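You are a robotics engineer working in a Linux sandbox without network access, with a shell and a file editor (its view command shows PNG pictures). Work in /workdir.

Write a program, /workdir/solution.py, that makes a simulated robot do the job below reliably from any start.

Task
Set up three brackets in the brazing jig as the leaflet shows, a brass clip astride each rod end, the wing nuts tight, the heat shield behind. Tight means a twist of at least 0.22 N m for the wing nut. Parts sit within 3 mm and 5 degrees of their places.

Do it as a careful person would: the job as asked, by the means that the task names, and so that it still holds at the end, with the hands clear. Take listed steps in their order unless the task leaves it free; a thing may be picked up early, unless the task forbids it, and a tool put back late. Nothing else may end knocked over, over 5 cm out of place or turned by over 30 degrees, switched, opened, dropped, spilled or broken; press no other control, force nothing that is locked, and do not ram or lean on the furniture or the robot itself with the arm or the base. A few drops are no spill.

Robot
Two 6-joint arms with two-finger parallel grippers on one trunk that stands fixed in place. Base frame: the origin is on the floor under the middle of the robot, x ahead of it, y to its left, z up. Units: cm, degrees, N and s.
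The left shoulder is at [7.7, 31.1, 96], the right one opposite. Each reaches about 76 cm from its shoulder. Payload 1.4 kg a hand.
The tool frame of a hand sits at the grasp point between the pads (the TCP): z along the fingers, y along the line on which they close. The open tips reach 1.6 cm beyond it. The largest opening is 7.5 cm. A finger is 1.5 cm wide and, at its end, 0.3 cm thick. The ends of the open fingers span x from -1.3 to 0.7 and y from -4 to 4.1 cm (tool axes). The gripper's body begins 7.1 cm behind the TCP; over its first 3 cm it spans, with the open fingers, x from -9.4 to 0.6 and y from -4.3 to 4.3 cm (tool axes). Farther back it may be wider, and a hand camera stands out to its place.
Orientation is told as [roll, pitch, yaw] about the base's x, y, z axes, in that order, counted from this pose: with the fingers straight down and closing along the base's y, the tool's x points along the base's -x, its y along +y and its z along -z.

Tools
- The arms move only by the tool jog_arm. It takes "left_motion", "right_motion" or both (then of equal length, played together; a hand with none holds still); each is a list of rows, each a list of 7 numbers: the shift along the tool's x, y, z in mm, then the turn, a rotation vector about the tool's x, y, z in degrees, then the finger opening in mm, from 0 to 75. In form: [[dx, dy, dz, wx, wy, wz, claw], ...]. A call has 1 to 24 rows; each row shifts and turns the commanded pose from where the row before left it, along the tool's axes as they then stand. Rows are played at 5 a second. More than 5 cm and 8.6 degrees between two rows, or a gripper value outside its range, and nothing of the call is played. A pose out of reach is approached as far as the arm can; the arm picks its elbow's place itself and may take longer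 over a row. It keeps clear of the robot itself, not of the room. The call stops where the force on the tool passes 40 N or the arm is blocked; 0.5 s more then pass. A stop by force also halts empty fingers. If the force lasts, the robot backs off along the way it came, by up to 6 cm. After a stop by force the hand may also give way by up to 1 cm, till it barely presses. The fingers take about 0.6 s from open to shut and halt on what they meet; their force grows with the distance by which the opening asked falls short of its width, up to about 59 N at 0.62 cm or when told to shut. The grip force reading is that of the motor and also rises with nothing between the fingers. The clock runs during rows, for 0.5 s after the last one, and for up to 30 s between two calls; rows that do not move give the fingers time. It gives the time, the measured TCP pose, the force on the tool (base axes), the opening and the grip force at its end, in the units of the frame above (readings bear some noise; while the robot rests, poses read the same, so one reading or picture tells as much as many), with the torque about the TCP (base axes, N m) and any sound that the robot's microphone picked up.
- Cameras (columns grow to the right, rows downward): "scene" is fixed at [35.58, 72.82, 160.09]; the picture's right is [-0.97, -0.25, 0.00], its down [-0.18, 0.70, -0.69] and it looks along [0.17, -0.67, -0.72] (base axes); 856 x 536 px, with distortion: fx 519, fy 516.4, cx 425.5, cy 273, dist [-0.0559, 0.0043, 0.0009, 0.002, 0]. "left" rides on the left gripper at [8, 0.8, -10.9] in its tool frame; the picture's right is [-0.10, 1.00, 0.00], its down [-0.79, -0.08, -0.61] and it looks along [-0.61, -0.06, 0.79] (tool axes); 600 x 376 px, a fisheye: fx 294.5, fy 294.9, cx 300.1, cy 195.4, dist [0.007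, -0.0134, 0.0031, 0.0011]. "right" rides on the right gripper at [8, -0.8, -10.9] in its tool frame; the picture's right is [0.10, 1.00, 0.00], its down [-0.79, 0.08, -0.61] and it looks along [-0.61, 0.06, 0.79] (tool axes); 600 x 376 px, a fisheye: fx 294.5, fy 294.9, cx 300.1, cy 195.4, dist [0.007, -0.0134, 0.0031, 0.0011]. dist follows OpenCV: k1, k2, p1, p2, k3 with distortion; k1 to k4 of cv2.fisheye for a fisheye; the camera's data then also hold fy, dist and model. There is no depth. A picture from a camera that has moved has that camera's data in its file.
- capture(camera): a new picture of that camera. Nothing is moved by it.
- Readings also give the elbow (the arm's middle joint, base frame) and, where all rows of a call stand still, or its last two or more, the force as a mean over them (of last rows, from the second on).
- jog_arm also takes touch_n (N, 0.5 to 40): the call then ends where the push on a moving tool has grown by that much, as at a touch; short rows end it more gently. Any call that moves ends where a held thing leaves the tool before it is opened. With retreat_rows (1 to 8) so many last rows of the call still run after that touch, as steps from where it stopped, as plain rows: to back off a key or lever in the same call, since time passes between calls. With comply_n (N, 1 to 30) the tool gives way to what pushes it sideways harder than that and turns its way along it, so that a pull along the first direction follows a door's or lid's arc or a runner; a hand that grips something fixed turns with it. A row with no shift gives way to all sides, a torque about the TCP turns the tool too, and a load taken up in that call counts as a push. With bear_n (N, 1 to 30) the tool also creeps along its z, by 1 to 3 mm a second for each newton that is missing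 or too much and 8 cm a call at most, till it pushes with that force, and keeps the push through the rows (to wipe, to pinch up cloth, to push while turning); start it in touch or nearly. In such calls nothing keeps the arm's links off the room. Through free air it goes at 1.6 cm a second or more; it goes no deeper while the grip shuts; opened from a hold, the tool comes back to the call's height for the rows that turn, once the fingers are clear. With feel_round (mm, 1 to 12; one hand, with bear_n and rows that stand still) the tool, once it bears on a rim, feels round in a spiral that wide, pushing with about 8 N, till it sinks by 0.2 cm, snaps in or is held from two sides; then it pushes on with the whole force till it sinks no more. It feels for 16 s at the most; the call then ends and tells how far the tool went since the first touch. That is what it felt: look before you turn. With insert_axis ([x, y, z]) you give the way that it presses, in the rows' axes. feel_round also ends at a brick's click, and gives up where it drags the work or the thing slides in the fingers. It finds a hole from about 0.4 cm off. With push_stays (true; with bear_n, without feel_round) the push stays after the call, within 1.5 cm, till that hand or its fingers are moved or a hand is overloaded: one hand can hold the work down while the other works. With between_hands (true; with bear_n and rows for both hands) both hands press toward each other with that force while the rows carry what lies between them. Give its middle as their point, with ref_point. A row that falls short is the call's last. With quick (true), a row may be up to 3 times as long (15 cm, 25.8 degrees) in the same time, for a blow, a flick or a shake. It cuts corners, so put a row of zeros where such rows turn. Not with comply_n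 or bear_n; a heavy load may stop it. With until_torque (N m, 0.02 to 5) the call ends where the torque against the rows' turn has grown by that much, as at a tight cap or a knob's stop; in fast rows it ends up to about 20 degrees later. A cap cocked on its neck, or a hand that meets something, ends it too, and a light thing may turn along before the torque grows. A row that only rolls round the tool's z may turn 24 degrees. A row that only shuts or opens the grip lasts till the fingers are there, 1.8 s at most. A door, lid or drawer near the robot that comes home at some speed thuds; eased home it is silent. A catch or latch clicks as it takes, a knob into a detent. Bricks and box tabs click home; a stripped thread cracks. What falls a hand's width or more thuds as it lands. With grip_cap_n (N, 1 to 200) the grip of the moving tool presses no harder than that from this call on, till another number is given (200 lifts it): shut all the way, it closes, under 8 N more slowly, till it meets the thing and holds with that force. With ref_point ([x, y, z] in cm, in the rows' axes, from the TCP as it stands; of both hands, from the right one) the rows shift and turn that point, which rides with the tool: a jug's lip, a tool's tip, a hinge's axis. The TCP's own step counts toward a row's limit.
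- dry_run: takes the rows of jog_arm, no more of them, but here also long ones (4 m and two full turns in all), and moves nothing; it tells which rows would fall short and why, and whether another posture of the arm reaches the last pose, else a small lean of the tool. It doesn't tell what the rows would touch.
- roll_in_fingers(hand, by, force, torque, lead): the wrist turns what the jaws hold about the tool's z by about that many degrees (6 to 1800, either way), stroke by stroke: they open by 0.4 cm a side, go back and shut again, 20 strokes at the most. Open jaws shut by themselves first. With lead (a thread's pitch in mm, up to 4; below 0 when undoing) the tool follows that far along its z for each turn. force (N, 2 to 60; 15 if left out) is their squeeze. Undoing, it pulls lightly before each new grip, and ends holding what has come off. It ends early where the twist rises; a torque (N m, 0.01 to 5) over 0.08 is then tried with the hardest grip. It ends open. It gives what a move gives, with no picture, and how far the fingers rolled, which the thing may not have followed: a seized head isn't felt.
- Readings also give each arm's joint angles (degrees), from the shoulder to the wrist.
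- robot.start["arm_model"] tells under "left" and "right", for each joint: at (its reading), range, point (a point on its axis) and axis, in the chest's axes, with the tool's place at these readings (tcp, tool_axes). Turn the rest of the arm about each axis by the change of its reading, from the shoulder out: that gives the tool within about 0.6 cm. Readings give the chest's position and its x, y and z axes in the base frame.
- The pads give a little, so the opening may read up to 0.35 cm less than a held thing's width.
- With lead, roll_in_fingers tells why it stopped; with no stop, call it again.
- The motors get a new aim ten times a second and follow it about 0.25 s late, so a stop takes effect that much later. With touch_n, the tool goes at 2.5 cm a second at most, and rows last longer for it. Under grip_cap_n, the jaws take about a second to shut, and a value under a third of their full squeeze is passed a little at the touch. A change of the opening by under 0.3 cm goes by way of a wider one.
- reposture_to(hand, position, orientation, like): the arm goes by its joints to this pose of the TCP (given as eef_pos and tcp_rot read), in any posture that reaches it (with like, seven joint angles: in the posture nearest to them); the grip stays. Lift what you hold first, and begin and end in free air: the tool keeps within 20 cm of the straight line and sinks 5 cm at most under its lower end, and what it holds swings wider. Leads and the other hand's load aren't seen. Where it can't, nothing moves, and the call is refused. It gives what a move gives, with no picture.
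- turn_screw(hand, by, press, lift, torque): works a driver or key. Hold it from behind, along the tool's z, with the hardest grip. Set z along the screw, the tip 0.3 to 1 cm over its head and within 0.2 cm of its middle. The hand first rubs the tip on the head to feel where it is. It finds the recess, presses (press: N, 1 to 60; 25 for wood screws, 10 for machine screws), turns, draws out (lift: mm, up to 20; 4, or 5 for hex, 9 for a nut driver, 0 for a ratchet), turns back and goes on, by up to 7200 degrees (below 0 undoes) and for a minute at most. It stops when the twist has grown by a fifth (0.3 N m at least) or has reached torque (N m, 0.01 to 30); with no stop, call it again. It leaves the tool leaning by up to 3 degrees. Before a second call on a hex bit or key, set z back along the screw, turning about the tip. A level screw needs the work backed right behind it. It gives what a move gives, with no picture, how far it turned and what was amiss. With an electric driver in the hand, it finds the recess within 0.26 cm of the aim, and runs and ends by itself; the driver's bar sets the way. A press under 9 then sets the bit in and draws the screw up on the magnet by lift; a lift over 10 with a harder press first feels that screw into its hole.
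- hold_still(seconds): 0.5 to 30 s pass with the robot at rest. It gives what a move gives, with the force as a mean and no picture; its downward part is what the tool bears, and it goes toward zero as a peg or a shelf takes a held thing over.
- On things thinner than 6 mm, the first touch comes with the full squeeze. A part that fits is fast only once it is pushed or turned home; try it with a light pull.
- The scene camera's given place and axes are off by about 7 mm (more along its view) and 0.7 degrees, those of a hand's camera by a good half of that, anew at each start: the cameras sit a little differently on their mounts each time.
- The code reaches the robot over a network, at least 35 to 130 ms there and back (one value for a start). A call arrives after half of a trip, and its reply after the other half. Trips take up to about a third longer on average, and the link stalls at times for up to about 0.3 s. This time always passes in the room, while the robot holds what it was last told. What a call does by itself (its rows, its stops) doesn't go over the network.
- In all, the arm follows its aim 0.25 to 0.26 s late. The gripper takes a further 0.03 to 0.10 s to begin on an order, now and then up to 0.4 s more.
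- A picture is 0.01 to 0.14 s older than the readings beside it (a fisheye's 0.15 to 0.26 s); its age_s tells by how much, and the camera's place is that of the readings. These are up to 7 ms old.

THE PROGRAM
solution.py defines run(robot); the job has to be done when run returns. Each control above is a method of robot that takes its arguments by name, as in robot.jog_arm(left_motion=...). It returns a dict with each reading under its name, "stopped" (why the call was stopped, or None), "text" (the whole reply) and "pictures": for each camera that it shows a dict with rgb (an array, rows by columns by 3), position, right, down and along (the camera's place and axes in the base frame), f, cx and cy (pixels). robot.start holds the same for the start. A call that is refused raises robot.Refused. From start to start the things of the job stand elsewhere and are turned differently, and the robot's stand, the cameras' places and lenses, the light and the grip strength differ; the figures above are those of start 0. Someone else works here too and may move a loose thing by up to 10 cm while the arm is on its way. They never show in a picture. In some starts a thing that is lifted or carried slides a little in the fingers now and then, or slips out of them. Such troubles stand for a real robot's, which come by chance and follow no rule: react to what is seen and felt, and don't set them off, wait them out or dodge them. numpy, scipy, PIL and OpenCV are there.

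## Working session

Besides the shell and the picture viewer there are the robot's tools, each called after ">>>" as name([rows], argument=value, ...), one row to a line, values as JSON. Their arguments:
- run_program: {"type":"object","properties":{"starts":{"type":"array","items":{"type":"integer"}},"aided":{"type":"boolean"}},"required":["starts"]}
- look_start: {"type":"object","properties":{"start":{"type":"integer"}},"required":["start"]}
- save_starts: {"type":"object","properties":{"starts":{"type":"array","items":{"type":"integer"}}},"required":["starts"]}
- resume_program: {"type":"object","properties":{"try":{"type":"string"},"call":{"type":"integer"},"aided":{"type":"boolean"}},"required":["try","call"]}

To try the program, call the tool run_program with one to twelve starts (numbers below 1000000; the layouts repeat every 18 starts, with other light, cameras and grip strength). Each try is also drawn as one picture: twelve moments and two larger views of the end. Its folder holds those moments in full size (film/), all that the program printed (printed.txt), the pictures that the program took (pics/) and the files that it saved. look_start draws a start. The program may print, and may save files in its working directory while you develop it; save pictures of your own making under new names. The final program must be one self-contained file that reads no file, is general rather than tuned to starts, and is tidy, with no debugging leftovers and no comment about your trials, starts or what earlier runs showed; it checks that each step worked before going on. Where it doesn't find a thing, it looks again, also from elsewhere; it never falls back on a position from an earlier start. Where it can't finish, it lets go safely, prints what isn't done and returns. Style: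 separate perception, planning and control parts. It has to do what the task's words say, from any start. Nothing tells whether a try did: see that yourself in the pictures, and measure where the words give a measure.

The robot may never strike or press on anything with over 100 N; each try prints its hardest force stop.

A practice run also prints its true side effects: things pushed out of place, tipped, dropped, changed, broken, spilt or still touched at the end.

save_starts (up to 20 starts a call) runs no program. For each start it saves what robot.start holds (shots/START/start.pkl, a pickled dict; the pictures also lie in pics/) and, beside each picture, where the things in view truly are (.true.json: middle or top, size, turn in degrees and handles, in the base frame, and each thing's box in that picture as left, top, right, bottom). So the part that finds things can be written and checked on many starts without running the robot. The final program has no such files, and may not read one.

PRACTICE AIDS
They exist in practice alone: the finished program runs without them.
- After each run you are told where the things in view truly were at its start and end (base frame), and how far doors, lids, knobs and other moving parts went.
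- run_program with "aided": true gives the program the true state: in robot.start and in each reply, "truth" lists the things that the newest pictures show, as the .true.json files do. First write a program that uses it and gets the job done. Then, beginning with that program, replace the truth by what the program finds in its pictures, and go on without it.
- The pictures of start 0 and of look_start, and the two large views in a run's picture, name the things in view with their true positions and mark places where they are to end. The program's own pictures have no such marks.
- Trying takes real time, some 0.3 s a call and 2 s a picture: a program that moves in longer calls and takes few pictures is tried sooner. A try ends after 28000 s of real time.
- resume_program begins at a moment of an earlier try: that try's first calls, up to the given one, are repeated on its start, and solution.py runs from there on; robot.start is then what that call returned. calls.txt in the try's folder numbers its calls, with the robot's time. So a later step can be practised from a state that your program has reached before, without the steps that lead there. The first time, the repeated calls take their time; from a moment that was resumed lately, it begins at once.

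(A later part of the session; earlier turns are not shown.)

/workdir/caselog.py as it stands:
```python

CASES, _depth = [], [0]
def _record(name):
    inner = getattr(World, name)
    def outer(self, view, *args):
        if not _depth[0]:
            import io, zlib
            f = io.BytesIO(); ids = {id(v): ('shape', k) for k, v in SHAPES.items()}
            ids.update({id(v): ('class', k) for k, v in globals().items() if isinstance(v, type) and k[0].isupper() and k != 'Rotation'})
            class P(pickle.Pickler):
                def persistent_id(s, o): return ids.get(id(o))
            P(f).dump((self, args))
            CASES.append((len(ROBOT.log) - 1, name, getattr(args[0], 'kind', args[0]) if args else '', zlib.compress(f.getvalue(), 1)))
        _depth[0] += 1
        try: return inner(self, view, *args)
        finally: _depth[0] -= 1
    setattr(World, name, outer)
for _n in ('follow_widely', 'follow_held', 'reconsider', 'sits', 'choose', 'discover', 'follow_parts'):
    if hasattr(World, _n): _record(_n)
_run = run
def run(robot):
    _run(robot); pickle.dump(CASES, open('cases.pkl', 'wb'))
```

```bash
cd /workdir; ls; wc -l src/*; cat build.sh
```

```text
__pycache__
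bak
build.sh
cal.pkl
cams0.pkl
caselog.py
cases.py
ctl.pkl
dev.py
devlog.py
e.py
ed.py
fing.pkl
jig1.pkl
jig3.pkl
jigs.pkl
lib0.py
looks.py
mkstate.py
mont.py
notes.py
old
ov.py
pf.pkl
pf2.pkl
pics
pv.py
replay.py
rp.py
runs
s.py
shots
sim0.py
solution.py
src
st.py
start0
t22.py
t30.py
t31.py
v
x9.py
xa.py
xb.py
   233 src/a_geometry.py
   202 src/b_models.py
   279 src/c_vision.py
   171 src/d_belief.py
   417 src/e_world.py
   435 src/f_planning.py
   234 src/g_control.py
   292 src/h_job.py
   322 src/i_job.py
  2585 total
#!/bin/bash
# build.sh x1.py : dev build;  build.sh : final build
cd /workdir
if [ -n "$1" ]; then cat src/[a-z]_*.py > solution.py; echo >> solution.py; echo "def run_job(robot): return _job(robot)
_job = globals().get('run')" >> solution.py; cat "$@" devlog.py caselog.py >> solution.py; else cat src/[a-z]_*.py > solution.py; fi
python3 -m py_compile solution.py && wc -l solution.py
```

```bash
cd /workdir; cat src/a_geometry.py src/b_models.py
```

```text
import collections
import copy
import functools
import itertools
import math

import cv2
import numpy as np
from scipy.optimize import linprog
from scipy.spatial import ConvexHull
from scipy.spatial.transform import Rotation

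# =============================================================================
# Geometry (cm and degrees; a pose is a 4 x 4 matrix)
# =============================================================================

X, Y, Z = np.eye(3)


def rot(axis, degrees):
    """Rotation matrix about a unit axis."""
    x, y, z = axis
    k = np.array([[0, -z, y], [z, 0, -x], [-y, x, 0]], float)
    angle = math.radians(degrees)
    return np.eye(3) + math.sin(angle) * k + (1 - math.cos(angle)) * k @ k


def pose(place=(0, 0, 0), turn=None):
    out = np.eye(4)
    out[:3, 3] = place
    if turn is not None:
        out[:3, :3] = turn
    return out


def flat_pose(x, y, z, yaw=0.0):
    return pose((x, y, z), rot(Z, yaw))


def inverse(a):
    return pose(-a[:3, :3].T @ a[:3, 3], a[:3, :3].T)


def carry(a, points):
    """The points of a frame, seen from the frame in which it has the pose a."""
    return np.asarray(points, float) @ a[:3, :3].T + a[:3, 3]


def shifted(a, shift):
    return pose(a[:3, 3] + shift, a[:3, :3])


def turned(a, turn, pivot):
    """The pose a after a turn about a point, both given in the outer frame."""
    return pose(pivot + turn @ (a[:3, 3] - pivot), turn @ a[:3, :3])


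def step_pose(step):
    """Pose from a shift and a rotation vector in degrees."""
    angle = np.linalg.norm(step[3:])
    return pose(step[:3], rot(np.asarray(step[3:]) / angle, angle) if angle > 1e-9 else None)


def pose_step(a):
    return np.r_[a[:3, 3], Rotation.from_matrix(a[:3, :3]).as_rotvec(degrees=True)]


def adjoint(a):
    """Takes a small step in the axes of a pose to the same motion in the axes of the outer frame."""
    out = np.zeros((6, 6))
    out[:3, :3] = out[3:, 3:] = a[:3, :3]
    out[:3, 3:] = np.radians(np.cross(a[:3, 3], a[:3, :3].T).T)
    return out


def spread_of(shift, turn):
    """Covariance of a step, from standard deviations (one or three each) of its shift and turn."""
    return np.diag(np.r_[np.broadcast_to(shift, 3), np.broadcast_to(turn, 3)].astype(float) ** 2)


def between(a, b, share):
    """The pose at a share of the straight way from a to b."""
    return a @ step_pose(pose_step(inverse(a) @ b) * share)


def distance(a, b):
    return float(np.linalg.norm(a[:3, 3] - b[:3, 3]))


def angle_between(a, b):
    return math.degrees(math.acos(np.clip((np.trace(a[:3, :3].T @ b[:3, :3]) - 1) / 2, -1, 1)))


def yaw_of(a):
    return math.degrees(math.atan2(a[1, 0], a[0, 0]))


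def tilt_of(a):
    return math.degrees(math.acos(np.clip(a[2, 2], -1, 1)))


def wrap(degrees, period=360.0):
    return (degrees + period / 2) % period - period / 2


def unit(v):
    v = np.asarray(v, float)
    return v / np.maximum(np.linalg.norm(v, axis=-1, keepdims=True), 1e-12)


def box(xs, ys, zs):
    return np.array(list(itertools.product(xs, ys, zs)), float)


def grid(spans, step):
    """Shifts that fill a box with the given half widths."""
    return box(*(np.arange(-round(span / step), round(span / step) + 1) * step for span in spans))


def prism(outline, low, high):
    return np.array([(x, y, z) for z in (low, high) for x, y in outline], float)


def arc(x, y, radius, first=0.0, last=360.0, count=25):
    angles = np.radians(np.linspace(first, last, count))
    return np.c_[x + radius * np.cos(angles), y + radius * np.sin(angles)]


def lathe(x, y, profile):
    """Points of a round upright body; the profile lists (radius, height)."""
    return np.array([(u, v, z) for radius, z in profile for u, v in arc(x, y, radius)[:-1]])


class Shape:
    """A rigid body made of convex pieces, with points along the edges that a camera may see.

    A brass body is told by its colour, which shows only its silhouette.
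    """

    def __init__(self, spacing=0.25, brass=False):
        self.spacing, self.brass = spacing, brass
        self.pieces = []
        self._edges = []

    def add(self, points, shade=0, edges=True, keep=None, crease=32.0):
        """Add a convex piece. shade is -1 or 1 if it shows darker or lighter than what lies round it."""
        hull = ConvexHull(points)
        corners = hull.points[hull.vertices]
        middle = (corners.min(0) + corners.max(0)) / 2
        planes = hull.equations[np.unique(hull.equations.round(5), axis=0, return_index=True)[1]]
        self.pieces.append((planes, middle, np.linalg.norm(corners - middle, axis=1).max(), corners))
        for face, (triangle, neighbours) in enumerate(zip(hull.simplices, hull.neighbors)):
            for k, other in enumerate(neighbours):
                one, two = hull.equations[face, :3], hull.equations[other, :3]
                if edges and other > face and one @ two < 0.9999:
                    a, b = hull.points[np.delete(triangle, k)]
                    if keep is None or keep(a, b):
                        self._edges.append((a, b, one, two, one @ two < math.cos(math.radians(crease)), shade))
        return self

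    def mark(self, line, normal):
        """Add a line that lies on a face, such as the rim of a hole."""
        normal = np.array(normal, float)
        self._edges += [(a, b, normal, normal, True, 0) for a, b in zip(line, line[1:])]
        return self

    def samples(self):
        """Points, tangents, the two faces' normals, whether sharp, shade and length of edge."""
        rows = []
        for a, b, one, two, sharp, shade in self._edges:
            length = np.linalg.norm(b - a)
            count = max(1, round(length / self.spacing))
            for share in (np.arange(count) + 0.5) / count:
                rows.append((a + share * (b - a), (b - a) / length, one, two, sharp, shade, length / count))
        return [np.array(column) for column in zip(*rows)]

    def corners(self):
        return np.concatenate([piece[3] for piece in self.pieces])

    def middle(self):
        return (self.corners.min(0) + self.corners.max(0)) / 2

    def radius(self):
        return np.linalg.norm(self.corners - self.middle, axis=1).max()

    def balls(self):
        """The middles and radii of the pieces."""
        return np.array([piece[1] for piece in self.pieces]), np.array([piece[2] for piece in self.pieces])

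    def hides(self, eye, points, slack=0.03):
        """Which of the points the body hides from the eye (all in its own frame)."""
        hidden = np.zeros(len(points), bool)
        lengths = np.linalg.norm(points - eye, axis=1)
        rays = (points - eye) / lengths[:, None]
        middles, radii = self.balls
        along = rays @ (middles - eye).T
        close = (((middles - eye) ** 2).sum(1) - along ** 2 < radii ** 2) & (along - radii < lengths[:, None])
        for index in np.flatnonzero(close.any(0)):
            planes, near = self.pieces[index][0], np.flatnonzero(close[:, index] & ~hidden)
            height = planes[:, :3] @ eye + planes[:, 3] + slack
            slope = rays[near] @ planes[:, :3].T
            reach = -height / np.where(np.abs(slope) < 1e-9, 1e-9, slope)
            enter = np.where(slope < -1e-9, reach, 0).max(1)
            leave = np.where(slope >= -1e-9, reach, np.inf).min(1)
            hidden[near] = enter < np.minimum(leave, lengths[near] + 5 * min(slack, 0))
        return hidden

    def gap(self, points):
        """About how far each point lies outside the body; below zero inside."""
        gaps = np.full(len(points), np.inf)
        for planes, _, _, _ in self.pieces:
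            gaps = np.minimum(gaps, (points @ planes[:, :3].T + planes[:, 3]).max(1))
        return gaps

    def columns(self, where, cell):
        """For each piece at a pose: the cells of a level grid that it covers, and its bottom and top there."""
        for planes, _, _, corners in self.pieces:
            corners, planes = carry(where, corners)[:, :2] / cell, planes @ inverse(where)
            low, high = np.ceil(corners.min(0)).astype(int), np.floor(corners.max(0)).astype(int)
            cells = np.mgrid[low[0]:high[0] + 1, low[1]:high[1] + 1].reshape(2, -1).T
            under = planes[:, 2] < -1e-6
            heights = -(cell * cells @ planes[:, :2].T + planes[:, 3]) / np.where(under, planes[:, 2], planes[:, 2] + 2e-6)
            bottom, top = heights[:, under].max(1), heights[:, ~under].min(1)
            yield cells[top > bottom], bottom[top > bottom], top[top > bottom]

    def underside(self, where, cell=0.1):
        """Points of the body's lower faces at a pose."""
        return np.concatenate([np.c_[cells * cell, bottom] for cells, bottom, _ in self.columns(where, cell)])


# =============================================================================
# Models: the things of the job, the hand and the arm
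# =============================================================================

TABLE = 74.0
BOARD = 74.9
JIG_TOP = 81.2
STATIONS = (11.5, 0.0, -11.5)
STUD_TOP = 3.7
FORK_X = 9.0
NEAREST = 17.0
TABLE_EDGE = -20.5
IN_HOLDERS = flat_pose(13.0, 0, 0)
PEDESTALS = (-11.45, -3.45, 4.6)
THREAD = 0.65


def ring(x, y, radius, z):
    return np.c_[arc(x, y, radius, count=17), np.full(17, z)]


def tube(a, b, radius):
    side = unit(np.cross(b - a, Z))
    section = arc(0, 0, radius, count=17)[:-1] @ np.array([side, Z])
    return np.r_[a + section, b + section]


def jig_shape():
    shape = Shape(0.3)
    shape.add(box((-10.78, 10.78), (-16.97, 16.97), (-0.8, 0)), keep=lambda a, b: min(a[2], b[2]) > -0.1)
    shape.add(box((-11.1, 11.1), (-17.5, 17.5), (TABLE - JIG_TOP, -0.8)), edges=False)
    shape.add(box((-10.5, 10.5), (-20.0, 20.0), (TABLE - JIG_TOP, TABLE - JIG_TOP + 0.6)), edges=False)
    for y in STATIONS:
        shape.add(box((-7.97, -4.4), (y - 2.97, y + 4.17), (0, 0.76)))
        shape.add(box((-1.55, 6.4), (y - 2.57, y + 2.57), (0, 0.98)))
        shape.add([(u, v, z) for radius, z in ((2.02, 0.98), (2.02, 1.35), (1.88, 1.51))
                   for u, v in (*arc(3.02, y, radius, -90, 90, 13), (-1.55, y + radius), (-1.55, y - radius))], crease=60)
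        shape.add(lathe(0, y, [(0.36, 1.51), (0.36, STUD_TOP - 0.08), (0.28, STUD_TOP)]), crease=80)
        for u, v, low, high in ((-7.38, 3.4, 0.76, 1.62), (-7.38, -0.8, 0.76, 1.62), (6.11, 0, 0.98, 2.1)):
            shape.add(lathe(u, y + v, [(0.27, low), (0.27, low + 0.58), (0.06, high)]), crease=80)
    for side in (1, -1):
        for face in (1, -1):
            shape.add([(FORK_X + face * x, side * y, z) for y in (9.42, 11.61)
                       for x, z in ((0.69, 0), (1.0, 0), (0.69, 2.1), (1.02, 2.74))], shade=-1, crease=170)
        shape.add(box((FORK_X - 1, FORK_X + 1), (side * 11.61, side * 11.84), (0, 1.93)), shade=-1, crease=170)
    return shape


def sheet_shape():
    shape = Shape().add(prism([(2.41, 4.9), (-2.41, 4.9), (-2.41, -3.16), (2.41, -4.93)], 0, 0.2), crease=170)
    return shape.mark(ring(-1.19, 3.47, 0.34, 0.2), Z).mark(ring(-1.19, -0.74, 0.34, 0.2), Z)


def rod_shape():
    shape = Shape()
    bend = np.c_[arc(3.13, 0, 2.42, -90, 90, 11), np.full(11, 0.3)]
    for end in bend[[0, -1]]:
        shape.add(tube(end - 8.95 * X, end, 0.3), keep=lambda a, b: min(a[0], b[0]) < 0, crease=170)
    for a, b in zip(bend, bend[1:]):
        shape.add(tube(a, b, 0.3), keep=lambda p, q: np.linalg.norm(p - q) > 0.3, crease=170)
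    return shape


def clip_shape():
    shape = Shape(0.1, brass=True)
    for side in (1, -1):
        shape.add(box((-0.6, 0.6), (side * 0.36, side * 0.5), (0, 0.68)), shade=1, crease=170)
    top = [(x, side * y, z) for x in (-0.6, 0.6) for side in (1, -1) for y, z in ((0.5, 0.68), (0.465, 0.78), (0.38, 0.82))]
    return shape.add(top, shade=1, crease=170)


def strap_shape():
    shape = Shape(0.2).add(box((-1, 1), (-3.19, 3.19), (0.39, 1.38)),
                           keep=lambda a, b: max(a[2], b[2]) > 1 or abs(a[1] - b[1]) > 1)
    for side in (1, -1):
        shape.add(box((-1, 1), (side * 2.82, side * 3.19), (0, 0.39)), keep=lambda a, b: min(a[2], b[2]) < 0.1)
    return shape.mark(ring(0, 0, 0.46, 1.38), Z).mark(ring(0, 0, 0.46, 0.39), -Z)


def nut_shape():
    shape = Shape(0.15).add(lathe(0, 0, [(0.85, 0), (0.85, 1.03)])).mark(ring(0, 0, 0.34, 1.03), Z)
    wing = ((0.75, 0.1), (1.91, 1.19), (1.91, 1.76), (1.73, 2.04), (1.1, 2.04), (0.57, 1.03))
    for side in (1, -1):
        shape.add([(side * x, y, z) for y in (-0.19, 0.19) for x, z in wing], crease=170)
    return shape


def board_shape(blocks, plain=()):
    shape = Shape(0.5).add(box((-16, 16), (-12, 12), (-0.8, 0)))
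    for index, (xs, ys, height) in enumerate([*blocks, *plain]):
        shape.add(box(xs, ys, (0, height)), edges=index < len(blocks))
    return shape


def finger_shape(side):
    """One finger, with its pad in the plane y = 0 of the tool frame."""
    tip = box((-0.79, 0.58), (0.06 * side, 0.3 * side), (1.6,))
    knee, root = ([(far, 0.06 * side, z), (near, 0.06 * side, z), (near, thick * side, z), (far / 2, thick * side * 0.55, z)]
                  for far, near, thick, z in ((-2.7, 0.67, 0.77, -1.29), (-4.54, 0.7, 2.0, -4.3)))
    shape = Shape(0.2)
    for points in (np.r_[tip, knee], np.r_[knee, root]):
        shape.add(points, shade=-1, keep=lambda a, b: abs(a[2] - b[2]) > 0.01 or a[2] > 1, crease=170)
    return shape.add(np.r_[root, box((-7.5, 0.8), (0, 3.0 * side), (-7.1,))], edges=False)


SHAPES = {
    "jig": jig_shape(), "sheet": sheet_shape(), "rod": rod_shape(), "clip": clip_shape(),
    "strap": strap_shape(), "nut": nut_shape(),
    "shield": Shape(0.4).add(box((-0.6, 0.6), (-11.5, 11.5), (0, 7.6))),
    "sheet board": board_shape([((13 + face * 0.65, 13 + face * 1.68), (y - 1.12, y + 1.12), 1.83)
                                for face in (1, -1) for y in (8, -8)],
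                               [((x - 1.24, x + 1.24), (2.2, 8.9), 0.9) for x in PEDESTALS]),
    "rod board": board_shape([((x - 0.48, x + 0.48), (-11.4, 11.4), 1.0) for x in (11.15, 2.5)]),
}
# Per part: how many, the period of its turn about the upright, and the ways in which it can lie.
UPRIGHT = np.eye(3)
KINDS = {
    "sheet": (3, 360, [UPRIGHT, rot(X, 180)]),
    "rod": (3, 360, [UPRIGHT]),
    "clip": (6, 180, [UPRIGHT, rot(X, 90), rot(Y, 90), rot(X, 180)]),
    "strap": (3, 180, [UPRIGHT, rot(Y, 90), rot(Y, 180)]),
    "nut": (3, 180, [UPRIGHT, rot(X, 180), rot(X, 110)]),
    "shield": (1, 180, [UPRIGHT, rot(Y, 90)]),
}
WEIGHTS = {"sheet": 0.4, "rod": 0.3, "clip": 0.0, "strap": 0.45, "nut": 0.1, "shield": 1.2}
# How far a part can shift and turn on its seat.
PLAY = {"sheet": ((0.05, 0.05, 0.02), (0.2, 0.2, 1.2)), "rod": ((0.08, 0.08, 0.02), (0.2, 0.2, 1.0)),
        "clip": ((0.3, 0.04, 0.02), (1.0, 1.0, 2.5)), "strap": ((0.06, 0.06, 0.03), (0.3, 0.3, 3.0)),
        "nut": ((0.04, 0.04, 0.15), (1.0, 1.0, 8.0)), "shield": ((0.06, 0.08, 0.02), (0.1, 1.5, 0.3))}
FINGERS = {side: finger_shape(side) for side in (1, -1)}
PAD = np.array([(0.58, 0, 1.6), (-0.79, 0, 1.6), (-4.54, 0, -4.3), (0.7, 0, -4.3)])
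PALM = Shape().add(box((-9.4, 0.9), (-4.6, 4.6), (-16.0, -6.6)), edges=False)


def pad_inset(points):
    """How far points of the tool frame lie inside the outline of the pads."""
    sides = unit(np.cross(Y, np.roll(PAD, -1, 0) - PAD))
    sides *= np.sign(((PAD.mean(0) - PAD) * sides).sum(1))[:, None]
    return (points @ sides.T - (PAD * sides).sum(1)).min(-1)


def hand_bodies(tool, opening):
    return [(FINGERS[side], tool @ pose((0, side * opening / 2, 0))) for side in (1, -1)] + [(PALM, tool)]


DOWN = np.diag([-1.0, 1.0, -1.0])
SHOULDERS = {"left": np.array([6.0, 30.0, 96.0]), "right": np.array([6.0, -30.0, 96.0])}
UPPER_ARM, FOREARM, ELBOW_BEND = 26.4, math.hypot(24.5, 6.0), math.degrees(math.atan2(6.0, 24.5))
WRIST_LINK, TOOL_OFFSET = 7.4, np.array([4.4, 0.0, 16.63])
JOINT_LIMITS = np.array([[-100, -40, 14, -88, -84, -118], [100, 100, 165, 88, 84, 118]])


def leaning(azimuth, tilt):
    """The tool's axes when its fingers lean from straight down toward an azimuth."""
    return rot(Z, azimuth) @ rot(Y, -tilt) @ DOWN


def links(joints):
    """The frames of shoulder, elbow, the two wrist joints and tool, seen from the arm's foot."""
    frames = [pose(turn=rot(Z, joints[0])) @ pose((2, 0, 0), rot(Y, joints[1]))]
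    frames.append(frames[-1] @ pose((0, 0, UPPER_ARM), rot(Y, joints[2])))
    frames.append(frames[-1] @ pose((-6.0, 0, 24.5), rot(Y, joints[3])))
    frames.append(frames[-1] @ pose((0, 0, WRIST_LINK), rot(X, -joints[4]) @ rot(Z, joints[5])))
    return frames + [frames[-1] @ pose(TOOL_OFFSET)]


def tool_pose(joints):
    return links(joints)[-1]


def joint_twists(joints):
    """For each joint a column: the step, seen from the arm's foot, by which one degree moves the tool."""
    shoulder, elbow, wrist, flange, _ = links(joints)
    points = np.array([np.zeros(3)] + [frame[:3, 3] for frame in (shoulder, elbow, wrist, flange, flange)])
    axes = np.array([Z, shoulder[:3, 1], elbow[:3, 1], wrist[:3, 1], -wrist[:3, 0], flange[:3, 2]])
    return np.c_[np.radians(np.cross(points, axes)), axes].T


def solve_joints(tools):
    """Joint angles for one tool pose or many, and how far the arm is from being stretched out."""
    turn = tools[..., :3, :3]
    wrist = tools[..., :3, 3] - turn @ TOOL_OFFSET
    swing = np.arctan2(wrist[..., 1], wrist[..., 0])
    c, s = np.cos(swing)[..., None], np.sin(swing)[..., None]
    out, across, up = c * turn[..., 0, :] + s * turn[..., 1, :], c * turn[..., 1, :] - s * turn[..., 0, :], turn[..., 2, :]
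    pitch = np.arctan2(out[..., 2], up[..., 2]) % math.tau
    radius = np.hypot(wrist[..., 0], wrist[..., 1]) - 2 - WRIST_LINK * np.sin(pitch)
    height = wrist[..., 2] - WRIST_LINK * np.cos(pitch)
    reach = np.hypot(radius, height)
    elbow = np.arccos(np.clip((reach ** 2 - UPPER_ARM ** 2 - FOREARM ** 2) / (2 * UPPER_ARM * FOREARM), -1, 1))
    lift = np.arctan2(radius, height) - np.arctan2(FOREARM * np.sin(elbow), UPPER_ARM + FOREARM * np.cos(elbow))
    elbow = elbow + math.radians(ELBOW_BEND)
    joints = [swing, lift, elbow, pitch - lift - elbow, np.arcsin(np.clip(across[..., 2], -1, 1)),
              np.arctan2(across[..., 0], across[..., 1])]
    return np.degrees(np.stack(joints, -1)), UPPER_ARM + FOREARM - reach


def room_to_limits(joints, slack):
    """Degrees to the nearest limit of a joint, below zero beyond it; 1 cm short of the stretched arm counts as 6."""
    return np.minimum(np.minimum(joints - JOINT_LIMITS[0], JOINT_LIMITS[1] - joints).min(-1), 6 * slack - 2)
```

```bash
cd /workdir; cat src/c_vision.py src/d_belief.py
```

```text
# =============================================================================
# Perception: pictures, and fitting the edges of known shapes to them
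# =============================================================================

class Picture:
    """One camera picture with its lens."""

    DIRECTIONS = 8
    SATURATION = 3.0

    def __init__(self, data):
        self.rgb = np.asarray(data["rgb"], np.float32)
        self.focal = np.array([data["f"], data.get("fy", data["f"])], float)
        self.centre = np.array([data["cx"], data["cy"]], float)
        self.dist = np.asarray(data.get("dist", np.zeros(5)), float)
        self.fisheye = data.get("model") == "fisheye"
        axes = Rotation.from_matrix(np.array([data["right"], data["down"], data["along"]], float).T)
        self.told = pose(data["position"], axes.as_matrix())
        self.size = np.array(self.rgb.shape[1::-1])
        self.rgb *= 170.0 / max(float(np.percentile(self.rgb.max(2), 90)), 30.0)
        self.colours = cv2.GaussianBlur(self.rgb, (0, 0), 0.6)
        grey = self.colours.mean(2, keepdims=True)
        self.show(grey + self.SATURATION * cv2.GaussianBlur(self.colours - grey, (0, 0), 0.5), 1)

    def show(self, smooth, mask):
        self.smooth, self.mask, self._ridges, self._brass = smooth, mask, {}, None
        self.slopes = [mask * cv2.Sobel(smooth, cv2.CV_32F, *order, scale=0.125) for order in ((1, 0), (0, 1))]
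        return self

    @property
    def brass(self):
        """The picture in shades of grey that are light where there is little blue, as on brass."""
        if self._brass is None:
            _, green, blue = cv2.split(self.colours)
            yellow = np.maximum((green - blue) / (np.minimum(green + blue, 220) + 25), 0)
            shades = 60 + 300 * yellow
            self._brass = copy.copy(self).show(cv2.merge([shades] * 3), self.mask)
        return self._brass

    def pixels(self, points):
        """Where points of the camera's frame show."""
        x, y, z = np.moveaxis(points, -1, 0)
        k = self.dist.tolist()
        if self.fisheye:
            radius = np.maximum(np.hypot(x, y), 1e-9)
            angle = np.arctan2(radius, z)
            a = angle * angle
            scale = angle * (1 + a * (k[0] + a * (k[1] + a * (k[2] + a * k[3])))) / radius
            return np.stack([x * scale, y * scale], -1) * self.focal + self.centre
        x, y = x / np.maximum(z, 1e-3), y / np.maximum(z, 1e-3)
        a = np.minimum(x * x + y * y, 2.0)
        scale = 1 + a * (k[0] + a * (k[1] + a * k[4]))
        return np.stack([x * scale + 2 * k[2] * x * y + k[3] * (a + 2 * x * x),
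                         y * scale + 2 * k[3] * x * y + k[2] * (a + 2 * y * y)], -1) * self.focal + self.centre

    def covers(self, pixels, margin=3.0):
        inside = ((pixels > margin) & (pixels < self.size - 1 - margin)).all(-1)
        if self.fisheye:
            inside &= np.linalg.norm(pixels - self.centre, axis=-1) < 1.0 * self.focal[0] - margin
        return inside

    @staticmethod
    def sample(image, pixels):
        maps = pixels.astype(np.float32)
        return cv2.remap(image, maps[..., 0], maps[..., 1], cv2.INTER_LINEAR, borderMode=cv2.BORDER_REPLICATE)

    def without(self, strokes):
        """The picture with its edges wiped out along some strokes (pairs of pixels)."""
        mask = np.ones(self.rgb.shape[:2], np.uint8)
        cv2.polylines(mask, list(np.rint(strokes).astype(np.int32)), False, 0, 3)
        return copy.copy(self).show(self.smooth, mask[..., None])

    def ridges(self, blur):
        """For each of some directions, how much of an edge across it lies near each pixel."""
        if not self._ridges:
            light = cv2.GaussianBlur(self.smooth.mean(2), (0, 0), 2.0) + 40.0
            gx, gy = self.slopes
            xx, xy, yy = (cv2.transform(a * b, np.ones((1, 3))) for a, b in ((gx, gx), (gx, gy), (gy, gy)))
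            blind = ~self.covers(np.moveaxis(np.indices(self.size[::-1])[::-1], 0, -1))
            self._ridges[0] = []
            for angle in np.arange(self.DIRECTIONS) * math.pi / self.DIRECTIONS:
                c, s = math.cos(angle), math.sin(angle)
                across = np.maximum(c * c * xx + 2 * c * s * xy + s * s * yy, 0)
                edge = np.maximum(np.sqrt(across) - 1.5 * np.sqrt(np.maximum(xx + yy - across, 0)), 0) / light
                edge = edge / (edge + 0.06)
                edge[blind] = 0
                self._ridges[0].append(edge - 0.7 * cv2.blur(edge, (25, 25)))
        if blur not in self._ridges:
            self._ridges[blur] = np.array([cv2.GaussianBlur(edge, (0, 0), blur) for edge in self._ridges[0]])
        return self._ridges[blur]


class Outline:
    """The edge points of some bodies that a picture should show.

    bodies and screens list (shape, pose) in a frame of the caller's choice, and camera is the
    camera's pose in that frame. Screens only hide things; share tells how much of the outline is
    in view. A step is a shift of the bodies and a turn about the middle of the points.
    """

    MODEL_ERROR = 0.03

    def __init__(self, picture, camera, bodies, screens=()):
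        self.picture, self.view = picture.brass if bodies[0][0].brass else picture, inverse(camera)
        eye = camera[:3, 3]
        columns = []
        for shape, where in bodies:
            points, tangents, one, two, sharp, shade, length = shape.samples
            own_eye = carry(inverse(where), eye)
            to_eye = unit(own_eye - points)
            faces = np.c_[(one * to_eye).sum(1), (two * to_eye).sum(1)]
            rim = (faces > 0).sum(1) == 1
            seen = rim | (sharp & (faces.min(1) > 0.08))
            outward = unit(np.cross(tangents, to_eye))
            outward *= np.sign((outward * (one + two)).sum(1))[:, None]
            if shape.brass:
                seen[seen] = ~shape.hides(own_eye, (points + 0.09 * outward - 3 * to_eye)[seen], 0.0)
            turn = where[:3, :3].T
            columns.append((carry(where, points[seen]), tangents[seen] @ turn, outward[seen] @ turn,
                            (shade * rim)[seen], length[seen]))
        columns = [np.concatenate(column) for column in zip(*columns)]
        ahead = carry(self.view, columns[0])
        keep = np.flatnonzero(picture.covers(picture.pixels(ahead)) & (ahead[:, 2] > 1))
        shares = [len(keep) / len(ahead)]
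        for group, slack in ((bodies, 0.03), (screens, -0.05)):
            before = max(len(keep), 1)
            for shape, where in group:
                back = inverse(where)
                keep = keep[~shape.hides(carry(back, eye), carry(back, columns[0][keep]), slack)]
            shares.append(len(keep) / before)
        self.share = shares[0] * shares[2]
        self.points, self.tangents, self.outward, self.shade, self.lengths = (column[keep] for column in columns)
        self.middle = self.points.mean(0) if len(keep) else np.zeros(3)
        self.place(np.zeros(6))

    def motion(self, step):
        """A step as a change of pose."""
        return pose(self.middle) @ step_pose(step) @ pose(-self.middle)

    def place(self, step):
        """Find the points' pixels and normals after a step, and how a further step moves them."""
        view = self.view @ self.motion(step)
        ahead = carry(view, self.points)
        self.pixels = self.picture.pixels(ahead)
        slopes = (self.picture.pixels(ahead[:, None] + 0.01 * view[:3, :3].T) - self.pixels[:, None]) / 0.01
        along, out = (np.einsum("nk,nkp->np", vectors, slopes) for vectors in (self.tangents, self.outward))
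        self.normals = unit(along)[:, ::-1] * (1, -1)
        self.normals *= np.where((self.normals * out).sum(1) < 0, -1, 1)[:, None]
        self.strokes = self.pixels[:, None] + (along * self.lengths[:, None])[:, None] * [[-0.5], [0.5]]
        self.weights = np.minimum(np.linalg.norm(along, axis=1) * self.lengths / 4.0, 1.0)
        self.size = self.weights.sum()
        self.slack = np.hypot(1.0, self.MODEL_ERROR * self.picture.focal[0] / np.linalg.norm(ahead, axis=1))
        pull = np.einsum("nkp,np->nk", slopes, self.normals / self.slack[:, None])
        self.rows = np.c_[pull, np.radians(np.cross(self.points - self.middle, pull))]

    def measure(self, span):
        """How far along its normal each point finds an edge (in units of its slack), and how clear that is (0 to 1)."""
        picture = self.picture
        steps = np.arange(-math.ceil(span) - 1, math.ceil(span) + 1.1, 0.5)
        spots = self.pixels[:, None] + steps[:, None] * (self.normals * self.slack[:, None])[:, None]
        gx, gy = (picture.sample(s, spots) for s in picture.slopes)
        nx, ny = self.normals[:, 0, None, None], self.normals[:, 1, None, None]
        across, along = gx * nx + gy * ny, gy * nx - gx * ny
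        strength = np.linalg.norm(across, axis=2)
        light = picture.sample(picture.smooth, spots).mean(2) + 40.0
        clear = np.maximum(strength - np.linalg.norm(along, axis=2), 0) / light
        clear[across.sum(2) * self.shade[:, None] > 0] = 0
        clear = clear / (clear + 0.05)
        peak = (strength[:, 1:-1] >= strength[:, :-2]) & (strength[:, 1:-1] > strength[:, 2:])
        merit = peak * clear[:, 1:-1] * np.exp(-0.5 * (steps[1:-1] / (0.6 * span)) ** 2)
        rows, best = np.arange(len(spots)), merit.argmax(1) + 1
        before, at, after = (strength[rows, best + k] for k in (-1, 0, 1))
        offsets = steps[best] + 0.25 * np.clip((before - after) / np.minimum(before - 2 * at + after, -1e-6), -1, 1)
        return offsets, clear[rows, best] * (merit.max(1) > 0)

    def support(self):
        """For each point, how well the picture bears it out (0 to 1)."""
        offsets, clear = self.measure(2.5)
        return np.minimum(clear / 0.5, 1) * np.exp(-0.5 * offsets ** 2)

    def match(self, steps, blur, most=100):
        """How well the picture's edges match after each of many steps, or of many plain shifts."""
        picture, turn = self.picture, self.view[:3, :3]
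        chosen = np.searchsorted(np.cumsum(self.weights) / self.size, (np.arange(most) + 0.5) / most)
        angles = np.arctan2(self.normals[chosen, 1], self.normals[chosen, 0])
        layers = np.round(angles / math.pi * picture.DIRECTIONS).astype(int) % picture.DIRECTIONS
        arms = (self.points[chosen] - self.middle).astype(np.float32)
        maps, scores = picture.ridges(blur), []
        for part in np.array_split(steps, 1 + len(steps) // 1000):
            turns = turn @ Rotation.from_rotvec(part[:, 3:], degrees=True).as_matrix() if part.shape[1] > 3 else turn[None]
            points = arms @ turns.transpose(0, 2, 1).astype(np.float32)
            points = points + carry(self.view, self.middle + part[:, :3]).astype(np.float32)[:, None]
            spots = np.clip(np.rint(picture.pixels(points)), 0, picture.size - 1).astype(int)
            scores.append(maps[layers, spots[..., 1], spots[..., 0]].mean(1))
        return np.concatenate(scores)

    def guesses(self, spread, count):
        """Some distinct steps that match well, given the covariance of the step."""
        moves = np.sqrt(self.weights / self.size)[:, None] * self.rows
        metric = moves.T @ moves
        doubt = math.sqrt(np.trace(metric @ spread))
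        if doubt < 1.0 or not count:
            return []
        blurs = (4.0, 4.0, 2.0, 2.0, 1.0) if doubt > 6 and self.size > 40 else (2.0, 2.0, 1.0, 1.0)
        random = np.random.default_rng(0)
        normal = random.normal(size=(int(np.clip(60 * doubt ** 2, 300, 5000)), 6))
        steps = 1.3 * normal @ np.linalg.cholesky(spread + 1e-9 * np.eye(6)).T
        scores = self.match(steps, blurs[0], 60) - 0.001 * (normal ** 2).sum(1)
        # What is still in doubt once the outline is placed to within a few pixels.
        rest = spread - spread @ np.linalg.solve(metric @ spread + (2 * blurs[0]) ** 2 * np.eye(6), metric @ spread)
        found = []
        for _ in range(count if doubt > 3 else 1):
            step, cloud = steps[scores.argmax()], (rest + rest.T) / 2
            scores[np.einsum("ni,ij,nj->n", steps - step, metric, steps - step) < (2 * blurs[0]) ** 2] = -np.inf
            for blur in blurs:
                tries = np.r_[[step], random.multivariate_normal(step, cloud, 200)]
                best = tries[np.argsort(-self.match(tries, blur, 80))[:16]]
                step, cloud = best.mean(0), 0.8 * np.cov(best.T) + 0.2 * cloud
            found.append(step)
        return found


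class Fit:
    """Where a picture shows some bodies that were expected, within a covariance, at their given poses.

    motion takes them from there to where they are seen. information and pull tell, for steps
    about the anchor, how firmly the picture holds them there and which way it still draws them.
    merit is about the share of the outline that is borne out; evidence also grows with its length.
    """

    EDGE_NOISE = 0.6
    MODEL_NOISE = 0.02
    SIZE_NOISE = 0.03

    def __init__(self, picture, camera, bodies, screens, spread, motion):
        back = inverse(motion)
        self.outline = outline = Outline(picture, back @ camera, bodies, [(s, back @ w) for s, w in screens])
        self.merit = self.evidence = 0.0
        if outline.size < 4:
            return
        self.anchor = pose(outline.middle)
        to_anchor = adjoint(inverse(self.anchor))
        spread = to_anchor @ spread @ to_anchor.T
        expected, step = pose_step(inverse(self.anchor) @ back @ self.anchor), np.zeros(6)
        for span in (4.0, 3.0, 3.0, 2.0, 2.0):
            offsets, clear = outline.measure(span)
            weights = outline.weights * clear / (1 + (offsets / (0.3 * span)) ** 2) ** 2 / self.EDGE_NOISE ** 2
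            held = outline.rows.T @ (outline.rows * weights[:, None])
            pull = outline.rows.T @ (weights * offsets) + held @ step
            strain = np.linalg.solve(np.eye(6) + held @ spread, pull - held @ expected)
            step = expected + spread @ strain
            outline.place(step)
        extent = math.sqrt(((outline.points - outline.middle) ** 2).sum(1).mean())
        # How large a body looks tells little of how far away it is.
        depth = np.r_[outline.middle - (back @ camera)[:3, 3], 0, 0, 0] * self.SIZE_NOISE / extent
        floor = spread_of(self.MODEL_NOISE, math.degrees(self.MODEL_NOISE / extent)) + np.outer(depth, depth)
        soften = np.linalg.inv(np.eye(6) + held @ floor)
        self.motion = motion @ outline.motion(step)
        self.information, self.pull = soften @ held, soften @ (pull - held @ step)
        self.merit = float(outline.support() @ outline.weights / outline.size - 0.004 * strain @ spread @ strain)
        self.evidence = outline.size * max(self.merit - 0.25, 1e-3)

    def outweighs(self, other, margin):
        """Whether this fit is better than another, and not merely by hiding the edges that do not match."""
        return self.merit > other.merit and self.evidence > other.evidence + margin * other.outline.size


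def best_fit(picture, camera, bodies, screens, spread, guesses=3, possible=None):
    """The best Fit, of a possible motion, from the expected pose and some guesses; None if too little is in view."""
    outline = Outline(picture, camera, bodies, screens)
    if outline.size < 6:
        return None
    to_middle = adjoint(pose(-outline.middle))
    steps = [np.zeros(6)] + outline.guesses(to_middle @ spread @ to_middle.T, guesses)
    fits = [Fit(picture, camera, bodies, screens, spread, outline.motion(step)) for step in steps]
    fits = [fit for fit in fits if fit.evidence and (possible is None or possible(fit.motion))]
    return max(fits, key=lambda fit: fit.evidence, default=None)


# =============================================================================
# Perception: one Kalman filter over the errors of the arms, the cameras and the things
# =============================================================================

class Belief:
    """The joint covariance of the errors of all frames."""

    def __init__(self):
        self.frames = []
        self.cov = np.zeros((0, 0))

    def join(self, frame):
        self.frames.append(frame)
        self.cov = np.pad(self.cov, (0, 6))
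        return slice(len(self.cov) - 6, len(self.cov))

    def learn(self, frame, anchor, observer, seen, information, pull=np.zeros(6)):
        """Take in that an anchor on a frame has the pose seen in the frame of an observer."""
        total = np.zeros(len(self.cov))
        for _ in range(3):
            back = inverse(frame.pose @ anchor)
            rows = adjoint(back) @ (frame.twists() - observer.twists())
            gain = np.linalg.solve(np.eye(6) + rows @ self.cov @ rows.T @ information, rows @ self.cov).T
            miss = pose_step(back @ observer.pose @ seen)
            change = gain @ (information @ (miss + rows @ total) + pull) - total
            total += change
            for other in self.frames:
                other.correct(change[other.span])
            if np.abs(change).max() < 0.3:
                break
        self.cov -= gain @ information @ rows @ self.cov
        self.cov = (self.cov + self.cov.T) / 2


class Frame:
    """An uncertain pose in a parent frame; its error is a step in its own axes."""

    def __init__(self, belief, parent, local, spread):
        self.belief, self.parent, self.local = belief, parent, local
        self.span = belief.join(self)
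        belief.cov[self.span, self.span] = spread

    @property
    def pose(self):
        return self.local if self.parent is None else self.parent.pose @ self.local

    def correct(self, step):
        if step.any():
            self.local = self.local @ step_pose(step)

    def own_twists(self):
        return adjoint(self.pose)

    def twists(self):
        """How each error of the belief moves this frame, as a step in the base frame."""
        rows = np.zeros((6, len(self.belief.cov))) if self.parent is None else self.parent.twists()
        rows[:, self.span] = self.own_twists()
        return rows

    def spread(self, observer):
        """The covariance of this frame's pose against another's, in its own axes."""
        rows = adjoint(inverse(self.pose)) @ (self.twists() - observer.twists())
        return rows @ self.belief.cov @ rows.T

    def loosen(self, spread, axes=None, keep=1.0):
        """Allow for a chance motion, given about a pose of the base frame; keep is what stays of the old error."""
        to_own = np.eye(6) if axes is None else adjoint(inverse(self.pose) @ axes)
        self.belief.cov[self.span] *= keep
        self.belief.cov[:, self.span] *= keep
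        self.belief.cov[self.span, self.span] += to_own @ spread @ to_own.T

    def turn_axes(self, turn):
        """Give the frame other axes."""
        rows, cov = adjoint(inverse(turn)), self.belief.cov
        cov[self.span] = rows @ cov[self.span]
        cov[:, self.span] = cov[:, self.span] @ rows.T
        self.local = self.local @ turn

    def restart(self, where, spread):
        """Forget what was known of the frame, and take it to be at a pose of the base frame."""
        self.local = inverse(self.parent.pose) @ where
        self.loosen(spread, keep=0.0)

    def attach(self, parent):
        """Ride on another frame from now on."""
        rows, cov = adjoint(inverse(self.pose)) @ (self.twists() - parent.twists()), self.belief.cov
        cov[self.span] = rows @ cov
        cov[:, self.span] = cov @ rows.T
        self.local, self.parent = inverse(parent.pose) @ self.pose, parent

    def pin(self, where, spread, observer, axes=None):
        """Take in that the frame is at a pose, within a covariance about some axes, against an observer."""
        axes = where if axes is None else axes
        self.belief.learn(self, inverse(where) @ axes, observer, inverse(observer.pose) @ axes, np.linalg.inv(spread))


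class Joints(Frame):
    """The tool as the joint readings give it; its errors are the offsets of those readings."""

    def __init__(self, belief, base):
        super().__init__(belief, base, None, np.diag([0.5, 0.7, 0.7, 3.5, 3.5, 3.5]) ** 2)
        self.readings, self.offsets = np.zeros(6), np.zeros(6)
        self.correct(np.zeros(6))

    def correct(self, step):
        self.offsets = self.offsets + step
        self.local = tool_pose(self.readings + self.offsets)

    def own_twists(self):
        return adjoint(self.parent.pose) @ joint_twists(self.readings + self.offsets)


class Thing(Frame):
    """A part or a fixture."""

    def __init__(self, belief, parent, kind, local, spread):
        super().__init__(belief, parent, local, spread)
        self.kind, self.shape = kind, SHAPES[kind]
        self.seat, self.merits, self.failures, self.revised = None, [], 0, False

    @property
    def centre(self):
        return carry(self.pose, self.shape.middle)

    @property
    def merit(self):
        """How well the pictures have borne it out."""
        return float(np.mean(self.merits[-3:])) if self.merits else 1.0

    @property
    def body(self):
        return self.shape, self.pose


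class Hand:
    """What is believed of one arm: where its tool and camera truly are at given readings."""

    PLAY = spread_of(0.08, 0.22)
    BEND = spread_of(0.3, 0.7)

    def __init__(self, belief, floor, side, start):
        self.side = side
        self.base = Frame(belief, floor, pose(SHOULDERS[side]), spread_of((1.5, 1.5, 1.0), (0.4, 0.4, 0.8)))
        self.joints = Joints(belief, self.base)
        self.tool = Frame(belief, self.joints, np.eye(4), self.PLAY)
        self.take(start)
        mount = inverse(self.tool.pose) @ Picture(start["pictures"][side]).told
        self.camera = Frame(belief, self.tool, mount, spread_of(0.45, 0.45))

    def take(self, reply):
        """Take the readings of a reply. The play of the joints changes as they move."""
        turn = Rotation.from_euler("xyz", reply[self.side + "_tcp_rot"], degrees=True).as_matrix() @ DOWN
        readings = solve_joints(pose(reply[self.side + "_eef_pos"] - SHOULDERS[self.side], turn))[0]
        moved = np.linalg.norm(readings - self.joints.readings)
        keep = math.exp(-moved / 15.0 - min(moved, 0.5) / 10.0)
        self.tool.local = step_pose(keep * pose_step(self.tool.local))
        self.tool.loosen((1 - keep ** 2) * self.PLAY, keep=keep)
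        self.joints.readings = readings
        self.joints.correct(np.zeros(6))
        self.opening = reply[self.side + "_gripper_width"]

    def tool_at(self, readings):
        return self.base.pose @ tool_pose(readings + self.joints.offsets) @ self.tool.local

    def readings_for(self, tools):
        """The readings at which the tool truly has a pose (or many), and the room left to the arm's limits."""
        joints, slack = solve_joints(inverse(self.base.pose) @ tools @ inverse(self.tool.local))
        readings = joints - self.joints.offsets
        return readings, room_to_limits(readings, slack)
```

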